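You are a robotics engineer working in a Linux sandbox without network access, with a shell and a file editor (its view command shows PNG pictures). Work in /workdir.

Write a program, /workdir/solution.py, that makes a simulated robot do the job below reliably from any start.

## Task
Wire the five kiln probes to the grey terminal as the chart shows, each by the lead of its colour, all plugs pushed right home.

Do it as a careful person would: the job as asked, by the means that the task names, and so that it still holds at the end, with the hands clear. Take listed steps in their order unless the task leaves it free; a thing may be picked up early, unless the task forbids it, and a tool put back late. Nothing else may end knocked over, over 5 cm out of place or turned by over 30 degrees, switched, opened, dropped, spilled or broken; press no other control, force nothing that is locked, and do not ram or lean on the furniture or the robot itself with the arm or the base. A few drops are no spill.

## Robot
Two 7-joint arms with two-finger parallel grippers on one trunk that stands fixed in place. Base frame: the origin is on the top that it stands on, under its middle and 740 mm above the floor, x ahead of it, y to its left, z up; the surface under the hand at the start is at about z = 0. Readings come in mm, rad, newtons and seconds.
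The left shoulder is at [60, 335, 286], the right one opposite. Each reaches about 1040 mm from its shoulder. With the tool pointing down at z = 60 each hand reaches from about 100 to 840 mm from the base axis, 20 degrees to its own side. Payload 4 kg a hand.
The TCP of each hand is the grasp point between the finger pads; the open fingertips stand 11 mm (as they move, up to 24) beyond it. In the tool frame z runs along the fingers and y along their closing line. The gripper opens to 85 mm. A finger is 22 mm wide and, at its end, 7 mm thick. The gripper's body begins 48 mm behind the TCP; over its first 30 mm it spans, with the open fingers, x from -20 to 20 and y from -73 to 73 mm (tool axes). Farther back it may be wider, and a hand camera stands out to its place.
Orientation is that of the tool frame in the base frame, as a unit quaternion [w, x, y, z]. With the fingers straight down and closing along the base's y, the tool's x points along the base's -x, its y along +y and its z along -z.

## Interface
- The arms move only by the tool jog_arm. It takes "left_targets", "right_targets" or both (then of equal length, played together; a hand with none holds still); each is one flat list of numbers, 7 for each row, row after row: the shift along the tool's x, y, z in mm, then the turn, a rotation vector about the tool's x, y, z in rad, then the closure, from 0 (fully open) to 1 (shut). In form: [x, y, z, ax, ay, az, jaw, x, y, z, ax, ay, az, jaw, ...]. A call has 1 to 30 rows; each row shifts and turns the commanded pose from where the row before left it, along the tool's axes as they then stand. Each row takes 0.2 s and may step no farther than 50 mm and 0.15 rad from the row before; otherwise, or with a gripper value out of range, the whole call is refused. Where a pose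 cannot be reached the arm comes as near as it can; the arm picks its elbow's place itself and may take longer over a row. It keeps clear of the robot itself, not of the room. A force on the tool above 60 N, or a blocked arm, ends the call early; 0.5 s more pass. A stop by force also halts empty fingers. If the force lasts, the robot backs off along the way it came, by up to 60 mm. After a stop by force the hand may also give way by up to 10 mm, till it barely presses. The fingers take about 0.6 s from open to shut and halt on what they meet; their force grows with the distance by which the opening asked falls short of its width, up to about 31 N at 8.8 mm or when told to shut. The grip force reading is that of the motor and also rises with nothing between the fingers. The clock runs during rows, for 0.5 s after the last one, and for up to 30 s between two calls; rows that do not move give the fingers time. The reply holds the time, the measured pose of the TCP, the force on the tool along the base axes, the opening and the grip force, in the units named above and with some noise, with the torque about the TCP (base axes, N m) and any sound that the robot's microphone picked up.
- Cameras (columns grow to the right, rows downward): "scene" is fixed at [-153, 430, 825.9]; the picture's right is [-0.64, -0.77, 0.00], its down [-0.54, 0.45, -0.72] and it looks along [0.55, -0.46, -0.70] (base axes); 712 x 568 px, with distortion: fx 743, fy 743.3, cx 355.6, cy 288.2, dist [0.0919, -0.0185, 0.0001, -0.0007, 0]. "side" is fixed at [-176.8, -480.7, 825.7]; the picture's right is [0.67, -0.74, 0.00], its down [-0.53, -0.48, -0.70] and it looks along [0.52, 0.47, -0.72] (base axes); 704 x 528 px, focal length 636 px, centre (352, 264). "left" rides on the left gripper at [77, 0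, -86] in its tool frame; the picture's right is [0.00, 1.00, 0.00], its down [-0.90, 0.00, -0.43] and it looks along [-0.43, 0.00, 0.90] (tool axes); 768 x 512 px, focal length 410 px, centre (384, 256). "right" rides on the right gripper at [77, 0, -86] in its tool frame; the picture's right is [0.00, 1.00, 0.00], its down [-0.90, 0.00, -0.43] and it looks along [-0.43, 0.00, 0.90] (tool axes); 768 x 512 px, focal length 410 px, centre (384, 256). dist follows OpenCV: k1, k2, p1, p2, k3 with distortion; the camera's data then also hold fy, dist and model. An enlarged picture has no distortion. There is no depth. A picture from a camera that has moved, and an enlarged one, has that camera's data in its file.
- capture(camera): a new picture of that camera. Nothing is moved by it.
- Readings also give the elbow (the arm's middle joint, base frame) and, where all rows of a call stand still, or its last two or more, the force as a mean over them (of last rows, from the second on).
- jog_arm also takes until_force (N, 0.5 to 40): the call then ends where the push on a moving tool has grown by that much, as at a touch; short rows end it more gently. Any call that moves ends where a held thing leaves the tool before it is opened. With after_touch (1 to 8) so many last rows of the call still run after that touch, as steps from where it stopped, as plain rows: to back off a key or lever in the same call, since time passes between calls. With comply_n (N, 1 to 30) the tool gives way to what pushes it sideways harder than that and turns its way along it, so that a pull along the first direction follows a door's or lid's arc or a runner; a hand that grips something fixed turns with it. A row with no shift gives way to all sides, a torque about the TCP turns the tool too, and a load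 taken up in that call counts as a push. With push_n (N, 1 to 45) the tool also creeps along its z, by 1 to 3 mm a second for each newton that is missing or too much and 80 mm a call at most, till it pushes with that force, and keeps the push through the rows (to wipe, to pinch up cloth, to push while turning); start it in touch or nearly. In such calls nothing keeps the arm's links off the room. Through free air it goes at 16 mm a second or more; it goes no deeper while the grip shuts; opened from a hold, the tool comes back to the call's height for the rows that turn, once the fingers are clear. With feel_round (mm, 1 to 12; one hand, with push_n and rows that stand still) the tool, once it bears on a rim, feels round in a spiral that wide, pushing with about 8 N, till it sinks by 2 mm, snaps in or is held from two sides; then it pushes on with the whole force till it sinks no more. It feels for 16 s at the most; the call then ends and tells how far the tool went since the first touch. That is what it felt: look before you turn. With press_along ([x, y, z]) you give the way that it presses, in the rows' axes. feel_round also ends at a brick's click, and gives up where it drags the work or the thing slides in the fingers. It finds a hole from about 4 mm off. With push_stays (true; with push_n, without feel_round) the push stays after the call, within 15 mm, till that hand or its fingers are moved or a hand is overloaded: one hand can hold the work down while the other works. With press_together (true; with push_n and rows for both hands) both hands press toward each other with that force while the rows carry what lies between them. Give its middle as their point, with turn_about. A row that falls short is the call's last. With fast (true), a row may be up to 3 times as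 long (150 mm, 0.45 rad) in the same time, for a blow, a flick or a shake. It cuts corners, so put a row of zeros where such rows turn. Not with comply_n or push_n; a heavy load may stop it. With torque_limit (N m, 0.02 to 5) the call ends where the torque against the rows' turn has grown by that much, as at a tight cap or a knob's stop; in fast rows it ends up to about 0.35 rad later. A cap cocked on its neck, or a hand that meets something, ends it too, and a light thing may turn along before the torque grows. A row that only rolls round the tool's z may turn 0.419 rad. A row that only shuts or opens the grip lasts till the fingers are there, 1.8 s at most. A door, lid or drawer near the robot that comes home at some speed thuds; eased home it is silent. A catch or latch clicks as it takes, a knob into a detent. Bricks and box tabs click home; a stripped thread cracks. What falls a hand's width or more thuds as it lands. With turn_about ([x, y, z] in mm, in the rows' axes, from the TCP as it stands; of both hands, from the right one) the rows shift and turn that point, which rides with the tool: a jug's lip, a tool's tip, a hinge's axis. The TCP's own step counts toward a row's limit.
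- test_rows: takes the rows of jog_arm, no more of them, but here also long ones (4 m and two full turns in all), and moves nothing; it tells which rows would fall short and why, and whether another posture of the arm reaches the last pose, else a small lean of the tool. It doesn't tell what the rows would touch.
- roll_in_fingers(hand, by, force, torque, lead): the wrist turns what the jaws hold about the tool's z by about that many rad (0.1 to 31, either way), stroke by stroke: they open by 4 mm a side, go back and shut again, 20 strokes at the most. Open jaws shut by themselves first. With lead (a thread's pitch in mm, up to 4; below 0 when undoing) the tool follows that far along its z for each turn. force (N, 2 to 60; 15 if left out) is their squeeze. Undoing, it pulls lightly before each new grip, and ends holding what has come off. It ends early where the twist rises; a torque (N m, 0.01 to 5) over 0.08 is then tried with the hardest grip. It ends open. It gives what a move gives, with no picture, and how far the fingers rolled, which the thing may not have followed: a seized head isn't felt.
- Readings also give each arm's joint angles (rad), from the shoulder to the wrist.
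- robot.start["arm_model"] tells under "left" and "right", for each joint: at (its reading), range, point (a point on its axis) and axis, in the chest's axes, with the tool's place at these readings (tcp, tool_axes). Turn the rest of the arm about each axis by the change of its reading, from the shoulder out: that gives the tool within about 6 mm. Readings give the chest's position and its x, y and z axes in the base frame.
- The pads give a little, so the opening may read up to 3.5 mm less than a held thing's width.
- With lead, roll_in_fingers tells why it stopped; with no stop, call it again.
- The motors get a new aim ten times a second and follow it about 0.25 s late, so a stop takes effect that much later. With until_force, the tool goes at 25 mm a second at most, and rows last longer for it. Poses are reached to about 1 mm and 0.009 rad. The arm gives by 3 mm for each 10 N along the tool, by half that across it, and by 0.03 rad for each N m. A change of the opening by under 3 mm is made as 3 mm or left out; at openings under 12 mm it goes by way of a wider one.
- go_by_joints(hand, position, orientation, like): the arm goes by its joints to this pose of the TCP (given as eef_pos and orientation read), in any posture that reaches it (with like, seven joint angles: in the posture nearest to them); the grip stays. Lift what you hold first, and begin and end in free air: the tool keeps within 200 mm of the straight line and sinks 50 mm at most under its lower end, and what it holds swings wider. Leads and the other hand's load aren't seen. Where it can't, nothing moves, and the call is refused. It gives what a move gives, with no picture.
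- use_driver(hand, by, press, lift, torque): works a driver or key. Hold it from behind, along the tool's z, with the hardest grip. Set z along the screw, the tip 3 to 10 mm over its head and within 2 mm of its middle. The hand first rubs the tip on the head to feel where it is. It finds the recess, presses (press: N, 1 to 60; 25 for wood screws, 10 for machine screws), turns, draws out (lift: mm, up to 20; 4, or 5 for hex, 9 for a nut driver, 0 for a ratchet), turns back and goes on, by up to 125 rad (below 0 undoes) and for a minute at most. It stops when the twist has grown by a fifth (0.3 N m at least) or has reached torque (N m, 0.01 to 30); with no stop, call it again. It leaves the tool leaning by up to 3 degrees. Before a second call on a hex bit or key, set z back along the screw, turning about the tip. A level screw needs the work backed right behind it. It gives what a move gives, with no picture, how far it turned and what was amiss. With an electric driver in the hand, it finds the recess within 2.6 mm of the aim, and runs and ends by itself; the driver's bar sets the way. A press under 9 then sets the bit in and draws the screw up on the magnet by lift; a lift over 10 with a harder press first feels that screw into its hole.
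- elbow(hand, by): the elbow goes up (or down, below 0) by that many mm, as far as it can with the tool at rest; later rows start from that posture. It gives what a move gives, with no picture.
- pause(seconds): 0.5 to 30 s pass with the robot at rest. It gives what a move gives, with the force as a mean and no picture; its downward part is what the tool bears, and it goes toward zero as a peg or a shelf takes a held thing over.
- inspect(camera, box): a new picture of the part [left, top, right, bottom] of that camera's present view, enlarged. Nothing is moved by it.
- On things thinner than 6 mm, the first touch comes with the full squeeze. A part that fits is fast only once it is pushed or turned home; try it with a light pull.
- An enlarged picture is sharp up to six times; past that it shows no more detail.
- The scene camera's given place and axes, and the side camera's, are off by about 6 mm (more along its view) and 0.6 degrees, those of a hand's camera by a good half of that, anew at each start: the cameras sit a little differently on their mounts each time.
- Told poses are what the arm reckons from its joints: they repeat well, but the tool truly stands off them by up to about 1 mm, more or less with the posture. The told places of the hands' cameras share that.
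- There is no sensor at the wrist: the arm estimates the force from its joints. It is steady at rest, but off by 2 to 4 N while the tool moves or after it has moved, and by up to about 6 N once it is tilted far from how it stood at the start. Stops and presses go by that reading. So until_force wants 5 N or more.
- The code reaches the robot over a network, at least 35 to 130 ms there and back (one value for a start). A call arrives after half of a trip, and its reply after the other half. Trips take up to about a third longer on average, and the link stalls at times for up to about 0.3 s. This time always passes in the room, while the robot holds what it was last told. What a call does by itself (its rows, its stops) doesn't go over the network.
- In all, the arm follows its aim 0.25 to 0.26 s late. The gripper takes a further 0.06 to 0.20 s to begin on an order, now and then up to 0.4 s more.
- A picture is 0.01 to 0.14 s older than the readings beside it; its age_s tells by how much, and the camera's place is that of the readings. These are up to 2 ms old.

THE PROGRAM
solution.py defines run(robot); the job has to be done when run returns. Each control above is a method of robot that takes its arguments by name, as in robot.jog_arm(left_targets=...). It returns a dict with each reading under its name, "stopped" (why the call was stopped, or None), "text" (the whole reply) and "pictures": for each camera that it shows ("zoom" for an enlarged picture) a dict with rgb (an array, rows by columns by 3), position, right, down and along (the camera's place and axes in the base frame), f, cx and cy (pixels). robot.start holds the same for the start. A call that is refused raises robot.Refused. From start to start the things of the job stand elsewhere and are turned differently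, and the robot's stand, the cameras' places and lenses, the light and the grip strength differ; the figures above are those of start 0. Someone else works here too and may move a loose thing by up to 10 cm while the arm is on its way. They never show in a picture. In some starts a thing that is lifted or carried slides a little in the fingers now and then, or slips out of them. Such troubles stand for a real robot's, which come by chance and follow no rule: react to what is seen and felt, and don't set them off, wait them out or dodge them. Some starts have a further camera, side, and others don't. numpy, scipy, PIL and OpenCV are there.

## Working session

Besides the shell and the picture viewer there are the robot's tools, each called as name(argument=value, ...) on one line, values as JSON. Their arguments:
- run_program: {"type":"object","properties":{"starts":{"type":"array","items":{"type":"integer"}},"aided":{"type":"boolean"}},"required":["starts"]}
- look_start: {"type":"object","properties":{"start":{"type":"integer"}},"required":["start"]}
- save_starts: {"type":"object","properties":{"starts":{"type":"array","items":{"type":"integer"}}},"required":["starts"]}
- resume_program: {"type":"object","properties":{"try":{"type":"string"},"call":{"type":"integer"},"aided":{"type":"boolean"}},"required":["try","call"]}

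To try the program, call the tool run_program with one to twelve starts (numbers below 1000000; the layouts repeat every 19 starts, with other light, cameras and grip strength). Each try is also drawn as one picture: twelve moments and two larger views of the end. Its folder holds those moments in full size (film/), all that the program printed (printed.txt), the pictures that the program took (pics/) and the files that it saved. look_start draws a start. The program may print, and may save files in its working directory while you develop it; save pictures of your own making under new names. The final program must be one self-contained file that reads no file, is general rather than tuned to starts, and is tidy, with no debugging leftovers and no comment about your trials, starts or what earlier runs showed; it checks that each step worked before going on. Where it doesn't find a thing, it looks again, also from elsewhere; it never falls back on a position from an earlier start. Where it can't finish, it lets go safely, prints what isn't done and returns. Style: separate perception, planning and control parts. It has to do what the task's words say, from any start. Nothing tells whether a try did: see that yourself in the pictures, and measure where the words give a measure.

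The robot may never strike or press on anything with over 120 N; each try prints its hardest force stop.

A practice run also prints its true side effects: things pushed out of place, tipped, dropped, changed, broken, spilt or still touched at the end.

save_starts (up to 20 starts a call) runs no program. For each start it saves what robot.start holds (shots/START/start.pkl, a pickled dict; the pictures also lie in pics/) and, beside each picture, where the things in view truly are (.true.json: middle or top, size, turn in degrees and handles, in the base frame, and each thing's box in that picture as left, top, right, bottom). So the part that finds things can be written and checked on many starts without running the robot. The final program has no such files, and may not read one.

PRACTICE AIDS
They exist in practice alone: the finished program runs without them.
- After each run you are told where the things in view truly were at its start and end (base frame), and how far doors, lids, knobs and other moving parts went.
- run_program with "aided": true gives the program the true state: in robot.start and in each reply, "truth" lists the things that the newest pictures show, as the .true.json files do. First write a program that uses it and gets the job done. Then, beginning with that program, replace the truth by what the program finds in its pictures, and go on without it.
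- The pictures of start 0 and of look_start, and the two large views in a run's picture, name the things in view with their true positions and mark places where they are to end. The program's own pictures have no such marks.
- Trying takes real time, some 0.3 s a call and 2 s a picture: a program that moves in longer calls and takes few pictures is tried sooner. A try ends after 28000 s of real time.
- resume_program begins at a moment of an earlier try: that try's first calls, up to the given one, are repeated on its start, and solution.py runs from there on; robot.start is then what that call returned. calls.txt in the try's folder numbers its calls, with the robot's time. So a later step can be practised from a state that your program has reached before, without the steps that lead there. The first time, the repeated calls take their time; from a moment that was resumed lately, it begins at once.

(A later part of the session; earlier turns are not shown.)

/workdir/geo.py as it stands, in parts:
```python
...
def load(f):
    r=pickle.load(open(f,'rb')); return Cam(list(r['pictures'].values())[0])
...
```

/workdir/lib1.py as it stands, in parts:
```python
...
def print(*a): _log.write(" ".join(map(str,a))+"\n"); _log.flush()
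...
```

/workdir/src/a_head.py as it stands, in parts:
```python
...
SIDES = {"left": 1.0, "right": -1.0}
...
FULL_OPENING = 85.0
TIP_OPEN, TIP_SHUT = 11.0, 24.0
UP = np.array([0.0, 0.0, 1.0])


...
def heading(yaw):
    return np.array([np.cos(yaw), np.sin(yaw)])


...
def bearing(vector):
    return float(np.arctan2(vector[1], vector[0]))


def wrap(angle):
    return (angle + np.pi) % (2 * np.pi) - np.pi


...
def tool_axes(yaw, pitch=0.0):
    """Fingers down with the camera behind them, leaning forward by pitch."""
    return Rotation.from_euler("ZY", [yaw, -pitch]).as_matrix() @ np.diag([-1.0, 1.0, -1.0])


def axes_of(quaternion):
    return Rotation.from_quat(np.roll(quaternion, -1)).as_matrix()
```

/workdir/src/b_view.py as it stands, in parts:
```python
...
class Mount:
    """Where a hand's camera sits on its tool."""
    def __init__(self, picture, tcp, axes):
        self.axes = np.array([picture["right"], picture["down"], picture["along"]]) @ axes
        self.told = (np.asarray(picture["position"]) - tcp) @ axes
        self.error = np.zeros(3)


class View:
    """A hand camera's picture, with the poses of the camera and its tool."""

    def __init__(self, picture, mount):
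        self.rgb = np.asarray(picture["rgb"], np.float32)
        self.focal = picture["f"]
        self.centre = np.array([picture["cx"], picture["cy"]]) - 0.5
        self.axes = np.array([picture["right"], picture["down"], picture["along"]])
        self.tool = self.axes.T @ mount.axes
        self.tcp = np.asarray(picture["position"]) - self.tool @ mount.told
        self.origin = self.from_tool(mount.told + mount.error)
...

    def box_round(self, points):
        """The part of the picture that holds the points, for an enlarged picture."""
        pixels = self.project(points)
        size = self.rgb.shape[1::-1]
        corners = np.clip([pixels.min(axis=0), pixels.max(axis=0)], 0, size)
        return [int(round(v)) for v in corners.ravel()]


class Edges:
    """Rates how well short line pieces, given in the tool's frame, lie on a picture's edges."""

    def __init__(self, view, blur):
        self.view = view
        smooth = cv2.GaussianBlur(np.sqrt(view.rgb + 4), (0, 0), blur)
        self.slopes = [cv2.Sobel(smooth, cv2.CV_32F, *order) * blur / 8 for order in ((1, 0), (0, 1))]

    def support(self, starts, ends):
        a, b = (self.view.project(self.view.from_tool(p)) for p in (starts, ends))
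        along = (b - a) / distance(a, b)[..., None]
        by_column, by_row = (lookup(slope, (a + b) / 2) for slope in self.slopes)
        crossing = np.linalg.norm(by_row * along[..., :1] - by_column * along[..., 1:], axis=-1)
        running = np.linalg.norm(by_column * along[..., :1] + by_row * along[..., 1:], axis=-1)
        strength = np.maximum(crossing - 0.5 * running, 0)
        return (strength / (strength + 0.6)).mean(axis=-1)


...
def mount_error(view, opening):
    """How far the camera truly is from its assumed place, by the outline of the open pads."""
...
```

View /workdir/view/m1.png

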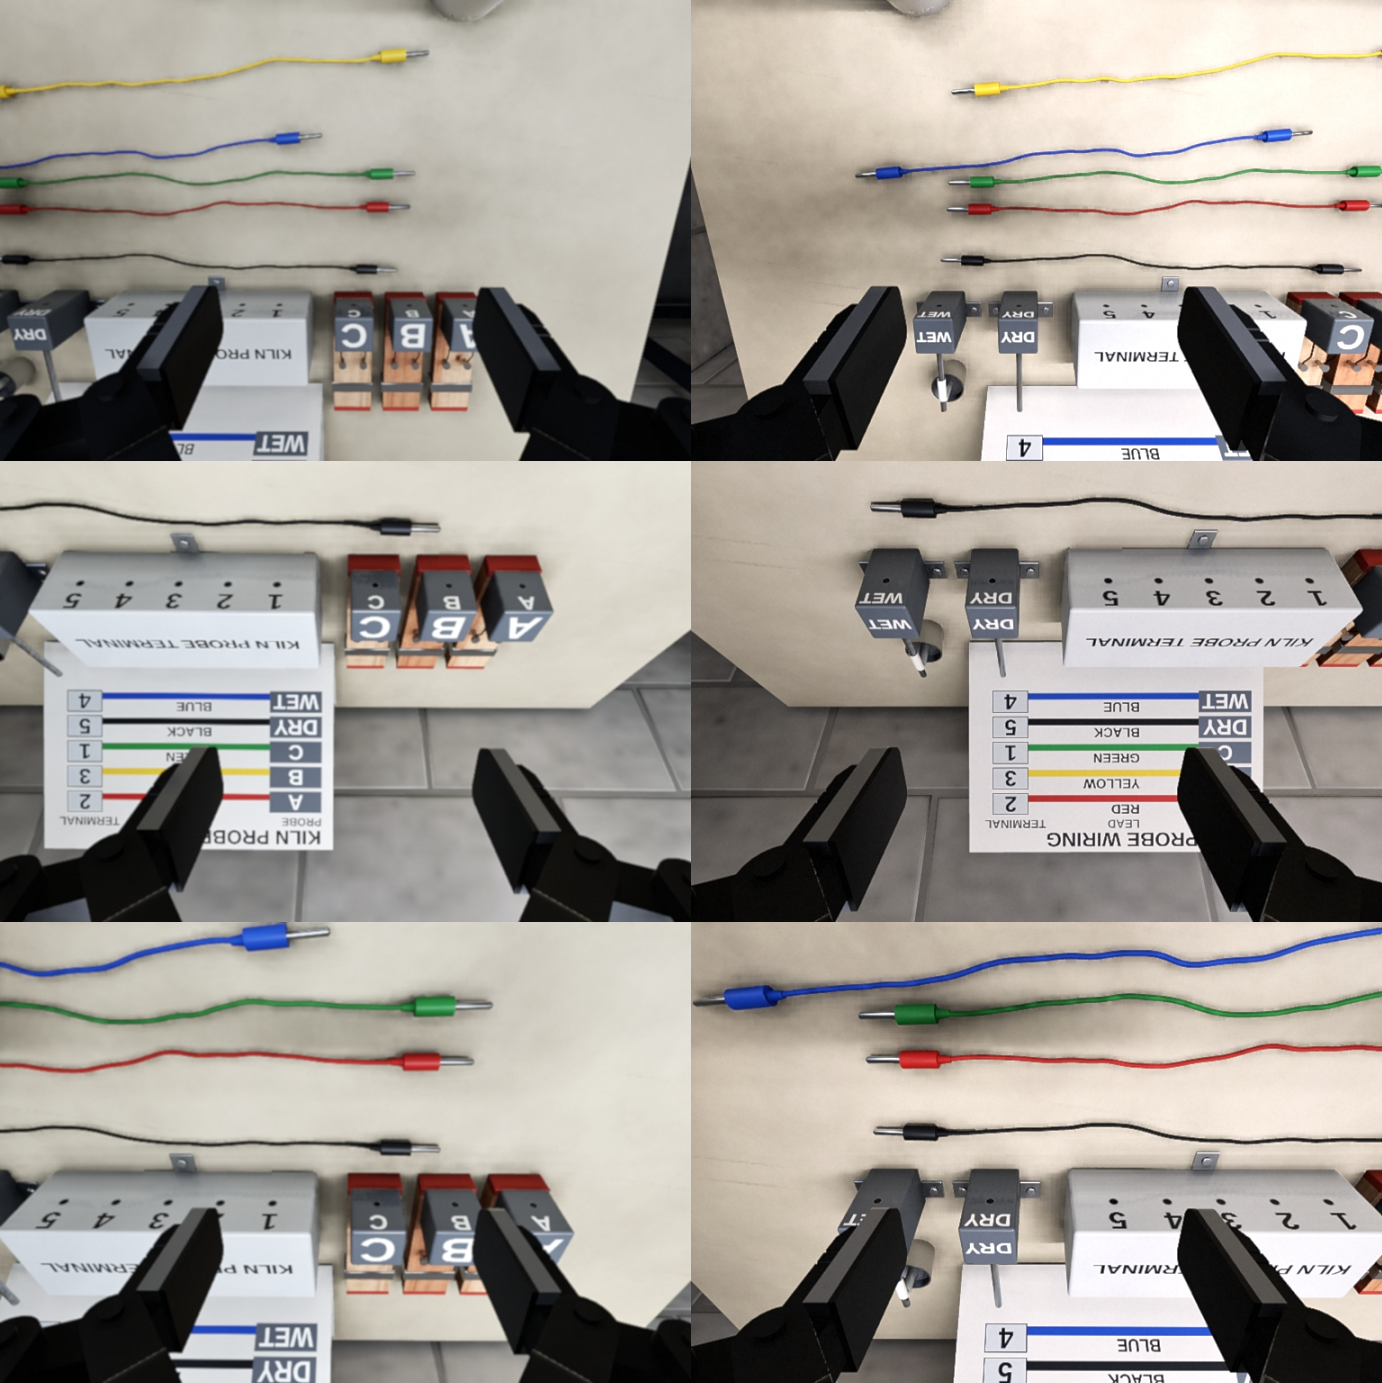

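View /workdir/view/m2.png

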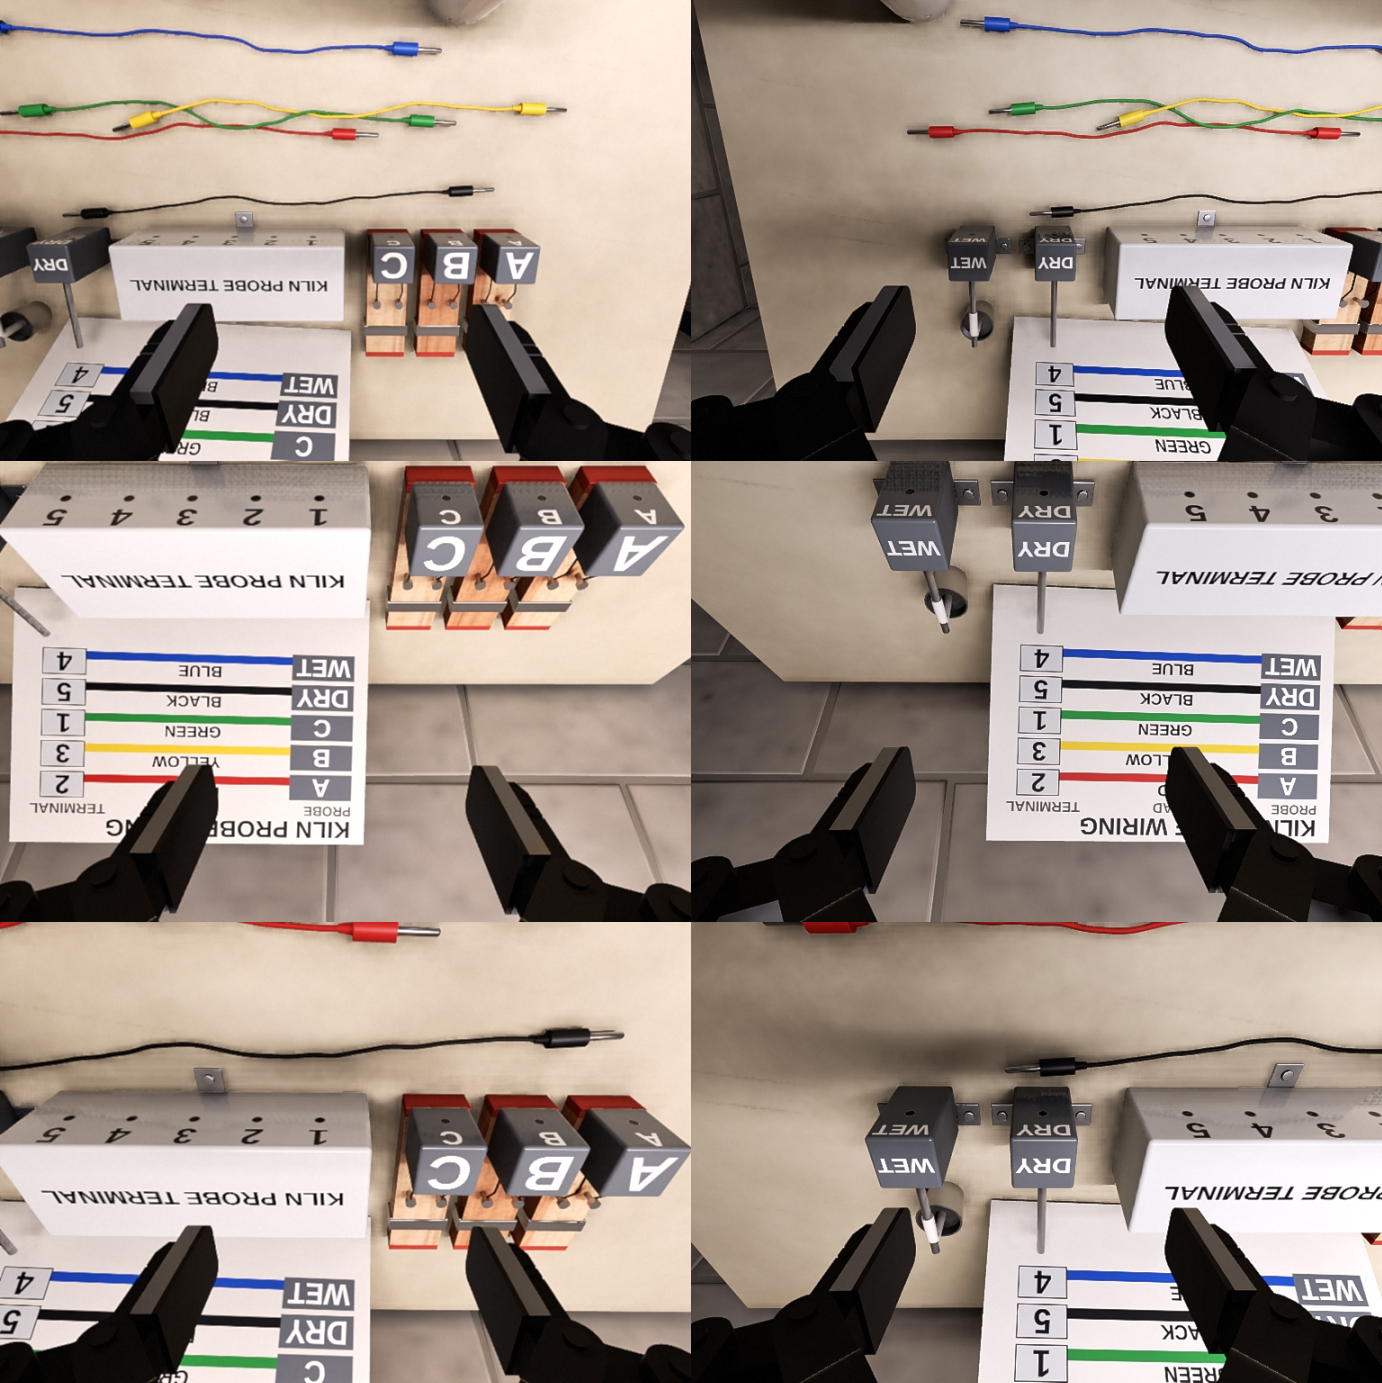

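```bash
cd /workdir && python3 - <<'E'
import json,glob,pickle,numpy as np
for s in range(19):
    T={}
    for f in glob.glob(f'shots/{s}/pics/*.true.json'):
        for t in json.load(open(f))['things']:
            T[(t['name'],tuple(t['centre']))]=t
    P=[t for t in T.values() if t['name'].endswith('plug')]
    ch=[t for t in T.values() if 'chart' in t['name']][0]
    st=pickle.load(open(f'shots/{s}/start.pkl','rb'))
    print(s,'z',sorted(int(t['centre'][2]) for t in P),'chart',ch['centre'],'y',int(min(t['centre'][1] for t in P)),int(max(t['centre'][1] for t in P)),'x',int(min(t['centre'][0] for t in P)),int(max(t['centre'][0] for t in P)), st['chest position'], st['left_eef_pos'], st['right_eef_pos'])
print(st.keys()); p=st['pictures']['left']; print({k:v for k,v in p.items() if k!='rgb'})
E
head -30 runs/006_start1/log.txt | cut -c1-220
```

```text
0 z [7, 7, 7, 7, 7, 7, 7, 7, 7, 7] chart [715.0, -57.0, 133.0] y -394 256 x 143 425 [-0.1, -0.1, 285.8] [422.8, 180.6, 351.0] [414.5, -198.9, 373.1]
1 z [7, 7, 7, 7, 7, 7, 7, 7, 7, 8] chart [700.0, -81.0, 133.0] y -377 353 x 193 437 [0.1, -0.1, 285.7] [432.8, 155.2, 333.3] [430.8, -162.6, 288.0]
2 z [7, 7, 7, 7, 7, 7, 7, 7, 7, 8] chart [714.0, 55.0, 133.0] y -274 458 x 218 426 [-0.0, -0.0, 285.7] [356.4, 290.8, 356.6] [376.1, -9.1, 347.8]
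3 z [7, 7, 7, 7, 7, 7, 7, 7, 7, 7] chart [646.0, 4.0, 133.0] y -308 379 x 142 355 [0.1, 0.0, 285.9] [402.7, 221.2, 317.1] [357.8, -115.2, 365.2]
4 z [7, 7, 7, 7, 7, 7, 7, 7, 7, 7] chart [714.0, -145.0, 133.0] y -408 227 x 165 444 [0.0, -0.1, 285.8] [537.8, 75.9, 304.5] [378.1, -261.2, 372.7]
5 z [7, 7, 7, 7, 7, 7, 7, 7, 7, 8] chart [714.0, -45.0, 133.0] y -364 347 x 185 433 [0.1, -0.0, 285.9] [429.9, 163.7, 345.7] [503.0, -208.3, 278.2]
6 z [7, 7, 7, 7, 7, 7, 7, 7, 7, 8] chart [704.0, -76.0, 133.0] y -366 396 x 198 417 [-0.0, -0.2, 285.8] [419.8, 187.8, 350.6] [483.0, -249.8, 317.4]
7 z [7, 7, 7, 7, 7, 7, 7, 7, 7, 7] chart [700.0, -60.0, 133.0] y -343 343 x 148 430 [-0.1, -0.2, 285.9] [419.0, 189.7, 327.2] [411.7, -204.6, 362.2]
8 z [7, 7, 7, 7, 7, 7, 7, 7, 7, 7] chart [692.0, -119.0, 133.0] y -441 309 x 169 404 [-0.0, 0.0, 285.6] [445.1, 114.8, 318.7] [456.5, -296.0, 340.8]
9 z [7, 7, 7, 7, 7, 7, 7, 7, 7, 7] chart [692.0, -64.0, 133.0] y -347 370 x 139 410 [-0.2, -0.1, 285.9] [408.9, 210.1, 339.0] [354.1, -127.4, 368.8]
10 z [7, 7, 7, 7, 7, 7, 7, 7, 7, 7] chart [698.0, -55.0, 133.0] y -367 315 x 169 425 [0.1, -0.1, 285.7] [437.6, 141.8, 279.3] [426.2, -172.2, 355.8]
11 z [7, 7, 7, 7, 7, 7, 7, 7, 7, 7] chart [691.0, -180.0, 133.0] y -380 269 x 189 396 [0.0, 0.1, 285.8] [536.2, 86.9, 313.6] [447.1, -423.8, 380.6]
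12 z [7, 7, 7, 7, 7, 7, 7, 7, 7, 8] chart [606.0, -15.0, 133.0] y -320 438 x 108 340 [-0.2, 0.0, 285.8] [507.8, 368.1, 306.6] [444.7, -118.0, 327.3]
13 z [7, 7, 7, 7, 7, 7, 7, 7, 7, 8] chart [646.0, -120.0, 133.0] y -426 266 x 112 328 [-0.1, -0.1, 285.7] [448.2, 103.3, 294.0] [379.9, -258.9, 363.9]
14 z [7, 7, 7, 7, 7, 7, 7, 7, 7, 7] chart [693.0, -27.0, 133.0] y -336 417 x 177 435 [-0.1, -0.1, 285.8] [373.3, 268.3, 337.0] [447.6, -106.6, 316.6]
15 z [7, 7, 7, 7, 7, 7, 7, 7, 7, 7] chart [709.0, -75.0, 133.0] y -275 313 x 206 433 [-0.1, 0.0, 285.8] [420.5, 186.0, 309.8] [424.4, -177.9, 334.6]
16 z [7, 7, 7, 7, 7, 7, 7, 7, 7, 7] chart [695.0, -55.0, 133.0] y -369 314 x 160 397 [0.1, -0.0, 285.9] [425.6, 172.0, 307.0] [496.6, -220.4, 284.0]
17 z [7, 7, 7, 7, 7, 7, 7, 7, 7, 8] chart [700.0, -109.0, 133.0] y -414 319 x 171 427 [0.1, -0.1, 285.9] [366.1, 87.1, 358.8] [470.7, -271.9, 342.4]
18 z [7, 7, 7, 7, 7, 7, 7, 7, 7, 7] chart [694.0, -156.0, 133.0] y -504 218 x 158 427 [0.0, -0.2, 285.7] [450.7, 89.1, 317.3] [360.7, -283.8, 341.2]
dict_keys(['stopped', 'text', 'time_s', 'left_eef_pos', 'left_orientation', 'left_force', 'left_torque', 'left_opening', 'left_grasp_force', 'left_joint angles', 'left_elbow', 'right_eef_pos', 'right_orientation', 'right_force', 'right_torque', 'right_opening', 'right_grasp_force', 'right_joint angles', 'right_elbow', 'chest position', 'chest axes', 'pictures', 'arm_model'])
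{'position': array([374.2,  89. , 403.4]), 'right': array([1.e-04, 1.e+00, 1.e-04]), 'down': array([ 9.029e-01, -1.000e-04,  4.298e-01]), 'along': array([ 4.298e-01,  1.000e-04, -9.029e-01]), 'f': 409.6, 'cx': 384.0, 'cy': 256.0, 'age_s': 0.091}
gbj 1.6 [0.175, 0.023, -0.248, 1.698, 0.005, 1.419, 2.719] [350.1, 200.0, 350.2]
gbj 3.8 [0.152, 0.024, -0.276, 1.698, 0.009, 1.419, 2.71] [350.1, -199.8, 349.7]
move 12 rows real 2.2 t 6.8 stopped None []
    left [293.7 128.  110. ] [294.1, 128.4, 109.7] [-0.003, 0.729, -0.684, 0.001] F [-0.2, 0.1, 0.1] op 27.7 0.1 [0.618, 0.339, -0.117, 2.232, 0.079, 0.572, 0.714]
pic pre 1.9 (512, 768, 3) 409.6 384.0 256.0 None
move 2 rows real 0.8 t 7.8 stopped None []
    left [293.7 128.   60. ] [293.8, 128.5, 59.9] [-0.001, 0.728, -0.685, -0.001] F [-0.5, -0.4, 0.0] op 27.7 0.0 [0.641, 0.475, -0.091, 2.283, 0.115, 0.391, 0.682]
REL above [-11.4   0.1  51.9] -7.0 88 [293.0, 140.0, 8.0] 27.7 0.0 None []
move 1 rows real 1.2 t 8.6 stopped None []
    left [293.7 128.   26. ] [294.1, 127.9, 26.8] [-0.002, 0.728, -0.685, -0.001] F [0.1, 2.3, 5.6] op 28.1 0.6 [0.665, 0.574, -0.061, 2.304, 0.138, 0.267, 0.661]
move 1 rows real 2.5 t 9.8 stopped None []
    left [293.7 128.   26. ] [295.1, 128.3, 27.4] [-0.003, 0.728, -0.686, 0.002] F [2.5, 1.8, 5.5] op 14.8 25.6 [0.668, 0.571, -0.056, 2.307, 0.141, 0.262, 0.658]
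REL grasp [-12.7   0.5  19.4] -5.0 89 [294.0, 141.0, 8.0] 14.8 25.6 None []
pic in0 1.4 (512, 768, 3) 953.2 384.0 14.0 None
move 3 rows real 3.6 t 11.1 stopped None []
    left [293.7 128.  130. ] [293.4, 128.2, 129.8] [-0.002, 0.728, -0.685, -0.001] F [-0.2, 1.6, -0.8] op 14.8 25.9 [0.586, 0.293, -0.152, 2.203, 0.079, 0.653, 0.716]
REL lift [-12.7  -0.3  19.9] -4.0 89 [293.0, 141.0, 110.0] 14.8 25.9 None []
move 12 rows real 7.0 t 14.0 stopped None []
    left [370.  50. 130.] [370.2, 50.0, 130.2] [-0.002, -0.001, 1.0, 0.0] F [0.0, 0.3, -1.2] op 14.8 26.1 [0.354, 0.545, -0.539, 1.852, 0.361, 0.845, 2.066]
REL carry [-11.9  -0.   19.2] -100.0 88 [382.0, 50.0, 111.0] 14.8 26.1 None []
move 3 rows real 3.4 t 15.2 stopped None []
    left [370.  50.  70.] [369.6, 49.8, 69.5] [-0.002, -0.002, 1.0, 0.0] F [-0.4, -0.5, -0.3] op 14.8 25.5 [0.407, 0.654, -0.471, 1.913, 0.449, 0.682, 1.988]
REL down [-12.5   0.2  19.5] -100.0 88 [382.0, 50.0, 50.0] 14.8 25.5 None []
pic in1 1.3 (512, 768, 3) 953.2 384.0 14.0 None
move 12 rows real 7.6 t 18.2 stopped None []
    left [293.7 128.  130. ] [293.6, 128.5, 130.2] [0.0, 0.728, -0.686, 0.001] F [1.5, 0.1, -0.7] op 14.8 26.2 [0.632, 0.286, -0.091, 2.204, 0.042, 0.649, 0.757]
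REL back [-12.5  -0.1  20.2] -6.0 89 [293.0, 141.0, 110.0] 14.8 26.2 None []
move 12 rows real 7.4 t 21.2 stopped None []
    left [370.  50. 130.] [370.3, 49.5, 129.5] [0.001, -0.001, 1.0, -0.001] F [-1.6, -0.1, -0.5] op 14.8 26.2 [0.393, 0.534, -0.485, 1.857, 0.328, 0.829, 2.096]
REL carry [-12.7   0.5  19.5] -98.0 89 [383.0, 50.0, 110.0] 14.8 26.2 None []
```

```bash
cd /workdir && cat > src/h_hand.py <<'E'
# ---------------------------------------------------------------------------
# Control: hands
# ---------------------------------------------------------------------------

class Hand:
    """An arm with its gripper and camera. A pose is (x, y, z, yaw, pitch) of the TCP."""

    def __init__(self, robot, name):
        self.robot, self.name, self.side = robot, name, SIDES[name]
        self.gap = FULL_OPENING
        self.read(robot.start)
        self.mount = Mount(robot.start["pictures"][name], self.tcp, self.axes)

    def read(self, reply):
        self.tcp = np.array(reply[f"{self.name}_eef_pos"], float)
        self.axes = axes_of(reply[f"{self.name}_orientation"])
        self.force = np.array(reply[f"{self.name}_force"], float)
        self.opening = reply[f"{self.name}_opening"]
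        self.stopped = reply["stopped"]
        self.snapped = "heard: snap" in reply["text"]

    @property
    def pose(self):
        yaw = wrist_yaw(self.side, bearing(self.axes[:, 1]) - np.pi / 2)
        return np.array([*self.tcp, yaw, np.arctan2(self.axes[:2, 2] @ heading(yaw), -self.axes[2, 2])])

    def row(self, shift, turn=(0.0, 0.0, 0.0)):
        return [*map(float, shift), *map(float, turn), 1.0 - self.gap / FULL_OPENING]

    def rows_through(self, poses, step=45.0):
        """Rows that take the tool from where it is through the poses."""
        rows, last, axes = [], self.pose, self.axes
        for goal in np.array(poses, float):
            change = goal - last
            count = int(max(np.linalg.norm(change[:3]) / step, np.linalg.norm(change[3:]) / 0.135)) + 1
            for pose in np.linspace(last, goal, count + 1)[1:]:
                turned = tool_axes(*pose[3:])
                rows.append(self.row(change[:3] @ axes / count, Rotation.from_matrix(axes.T @ turned).as_rotvec()))
                axes = turned
            last = goal
        return rows

    def reaches(self, *poses):
        """Whether the arm can follow the path, by the robot's own test."""
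        rows = self.rows_through(poses, step=200.0)
        return "every row is in reach" in self.robot.test_rows(**{f"{self.name}_targets": sum(rows, [])})["text"]

    def move(self, *poses, step=45.0, **options):
        """Goes through the poses and tells whether the last one was reached."""
        play({self: self.rows_through(poses, step)}, **options)
        return self.is_at(poses[-1])

    def is_at(self, pose):
        miss = self.pose - pose
        return not self.stopped and np.linalg.norm(miss[:3]) < 6 and np.linalg.norm(miss[3:]) < 0.06

    def shift(self, vector, step=45.0, **options):
        """Shifts the tool's aim, which in a push lies beyond the tool itself."""
        count = int(np.linalg.norm(vector) / step) + 1
        play({self: [self.row(np.dot(vector, self.axes) / count)] * count}, **options)

    def grip(self, gap):
        self.gap = gap
        play({self: [self.row((0.0, 0.0, 0.0))]})

    def go_home(self):
        """Takes the arm's working posture, whatever it was before."""
        x, y, z = HOME
        self.read(self.robot.go_by_joints(hand=self.name, position=[x, self.side * y, z],
                                          orientation=[0, 0, 1, 0], like=list(HOME_JOINTS)))

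    def look(self):
        return View(self.robot.capture(camera=self.name)["pictures"][self.name], self.mount)

    def look_at(self, points):
        """An enlarged picture of the part of the view that holds the points."""
        box = self.mount.box_round((np.asarray(points) - self.tcp) @ self.axes)
        return View(self.robot.inspect(camera=self.name, box=box)["pictures"]["zoom"], self.mount)


def play(rows, **options):
    """Plays the rows of one hand, or of both together."""
    robot = next(iter(rows)).robot
    length = max(map(len, rows.values()))
    for hand, own in rows.items():
        own += [hand.row((0.0, 0.0, 0.0))] * (length - len(own))
    for first in range(0, length, MOST_ROWS):
        targets = {f"{hand.name}_targets": sum(own[first:first + MOST_ROWS], []) for hand, own in rows.items()}
        reply = robot.jog_arm(**targets, **options)
        for hand in rows:
            hand.read(reply)
        if reply["stopped"]:
            break
E
python3 - <<'E'
import re
p='/workdir/src/a_head.py'; s=open(p).read()
s=s.replace('''UP = np.array([0.0, 0.0, 1.0])
''','''HOME, HOME_JOINTS = (350.0, 200.0, 350.0), (0.3, 0.2, -0.2, 1.6, 0.0, 1.4, 2.6)
MOST_ROWS = 30
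UP = np.array([0.0, 0.0, 1.0])
''')
s=s.replace('''def axes_of(quaternion):''','''def wrist_yaw(side, yaw):
    """The yaw as an angle within the turn that this side's wrist can make."""
    return side * (WRIST_MIDDLE + wrap(side * yaw - WRIST_MIDDLE))


def axes_of(quaternion):''')
s=s.replace("MOST_ROWS = 30\n","WRIST_MIDDLE = np.radians(135)\nMOST_ROWS = 30\n")
open(p,'w').write(s)
p='/workdir/src/b_view.py'; s=open(p).read()
s=s.replace('''        self.error = np.zeros(3)

''','''        self.error = np.zeros(3)
        self.focal, self.centre = picture["f"], np.array([picture["cx"], picture["cy"]])
        self.size = np.shape(picture["rgb"])[1::-1]

    def box_round(self, points):
        """The part of the camera's view that holds these points of the tool's frame."""
        local = (points - self.told - self.error) @ self.axes.T
        pixels = local[:, :2] / np.maximum(local[:, 2:], 1.0) * self.focal + self.centre
        low = np.clip(pixels.min(axis=0), 0, np.subtract(self.size, 32))
        high = np.clip(pixels.max(axis=0), low + 32, self.size)
        return [int(round(v)) for v in (*low, *high)]

''')
s=s[:s.index('''    def box_round(self, points):
        """The part of the picture''')].rstrip()+"\n\n\n"+s[s.index('class Edges:'):]
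open(p,'w').write(s)
E
cat > devhooks.py <<'E'


# ======================= development hooks =======================
import time as _time, pickle as _pickle, builtins as _b
_log = open("log.txt", "w")
_T0 = _time.time()
_state = {"t": 0.0, "n": 0, "truth": None}
def log(*a):
    _log.write(f"[{_state['t']:6.1f} {_time.time()-_T0:5.0f}] " + " ".join(np.array2string(x, precision=2, suppress_small=True, max_line_width=200) if isinstance(x, np.ndarray) else str(x) for x in a) + "\n"); _log.flush()
class Spy:
    def __init__(s, robot):
        s._r = robot; s.start = robot.start; s.Refused = robot.Refused; s.calls = 0; s.hands = {}
    def __getattr__(s, name):
        f = getattr(s._r, name)
        def g(**kw):
            try: r = f(**kw)
            except s.Refused as e:
                log("REFUSED", name, e); raise
            s.calls += 1
            if r.get("time_s") is not None: _state["t"] = r["time_s"]
            if r.get("truth") is not None: _state["truth"] = r["truth"]
            if name in ("capture", "inspect"):
                _state["n"] += 1
                p = list(r["pictures"].values())[0]
                h = s.hands.get(kw["camera"])
                d = {k: v for k, v in p.items() if k != "rgb"}
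                d["png"] = cv2.imencode(".png", p["rgb"][..., ::-1])[1].tobytes()
                _pickle.dump({"pic": d, "hand": kw["camera"], "truth": r.get("truth"), "mount": h and vars(h.mount), "opening": h and h.opening}, open(f"p{_state['n']:03d}.pkl", "wb"))
                log(f"#{s.calls} PIC p{_state['n']:03d}", name, kw)
            elif name == "test_rows":
                if "every row" not in r["text"]: log(f"#{s.calls} test_rows", r["text"][:200].replace("\n", " "))
            else:
                hs = [h for h in ("left", "right") if h + "_targets" in kw or kw.get("hand") == h]
                o = {k: v for k, v in kw.items() if not k.endswith("_targets")}
                extra = [l for l in r["text"].split("\n") if "heard" in l or "felt" in l or "short" in l]
                for h in hs:
                    ax = axes_of(r[h + "_orientation"]); yaw = bearing(ax[:, 1]) - np.pi / 2
                    log(f"#{s.calls}  ", name[:3], h[0], len(kw.get(h + "_targets", [])) // 7, o or "", r[h + "_eef_pos"], "yaw %.1f pitch %.1f" % (np.degrees(wrap(yaw)), np.degrees(np.arctan2(ax[:2, 2] @ heading(yaw), -ax[2, 2]))), "F", r[h + "_force"], "op", r[h + "_opening"], r[h + "_grasp_force"], r["stopped"] or "", extra or "")
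            return r
        return g
_hand_init = Hand.__init__
def _init(self, robot, name):
    _hand_init(self, robot, name); robot.hands[name] = self
Hand.__init__ = _init
_run = run
def run(robot):
    try: _run(Spy(robot))
    except Exception:
        import traceback; log(traceback.format_exc()); raise
E
cat > build.sh <<'E'
#!/bin/bash
# build.sh final | dev [extra files]
cd /workdir
if [ "$1" = final ]; then cat src/[a-y]_*.py > solution.py; else shift; cat src/[a-y]_*.py "$@" devhooks.py > solution.py; fi
python3 -m py_compile solution.py && wc -l solution.py
E
chmod +x build.sh
cat > t_collect.py <<'E'

def run(robot):
    hands=[Hand(robot,n) for n in SIDES]
    for h in hands: h.go_home()
    for h in hands:
        h.read(robot.pause(seconds=0.5))
        p=robot.capture(camera=h.name)["pictures"][h.name]
        log('told at start',h.mount.told)
        h.mount=Mount(p,h.tcp,h.axes); log('told',h.mount.told)
        h.mount.error,sc=mount_error(View(p,h.mount),h.opening); log('err',h.mount.error,sc)
    ch=[t for t in robot.start['truth'] if 'chart' in t['name']][0]['centre']
    fx,ty=ch[0]-250,ch[1]+60
    r=np.radians
    play({h:h.rows_through([(290,h.side*190,400,0,r(-10))]) for h in hands})
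    for h in hands: h.look()
    play({h:h.rows_through([(290,h.side*120,290,0,r(22))]) for h in hands})
    for h in hands: h.look()
    play({h:h.rows_through([(max(fx-150,270),ty+h.side*210,270,0,r(25))]) for h in hands})
    for h in hands:
        h.look()
        h.look_at([(fx,ty+h.side*y,z) for y in (-20,130) for z in (20,100)])
        h.look_at([(fx,ty+h.side*y,z) for y in (160,400) for z in (20,100)])
    L,R=hands
    play({L:L.rows_through([(330,400,400,0,0)]),R:R.rows_through([(fx-70,ty-60,400,0,r(35))])})
    R.look()
    R.look_at([(fx+250+dx,ty-60+dy,z) for dx,z in ((-100,0),(100,270)) for dy in (-230,230)])
E
./build.sh dev t_collect.py
```

```text
380 solution.py
```

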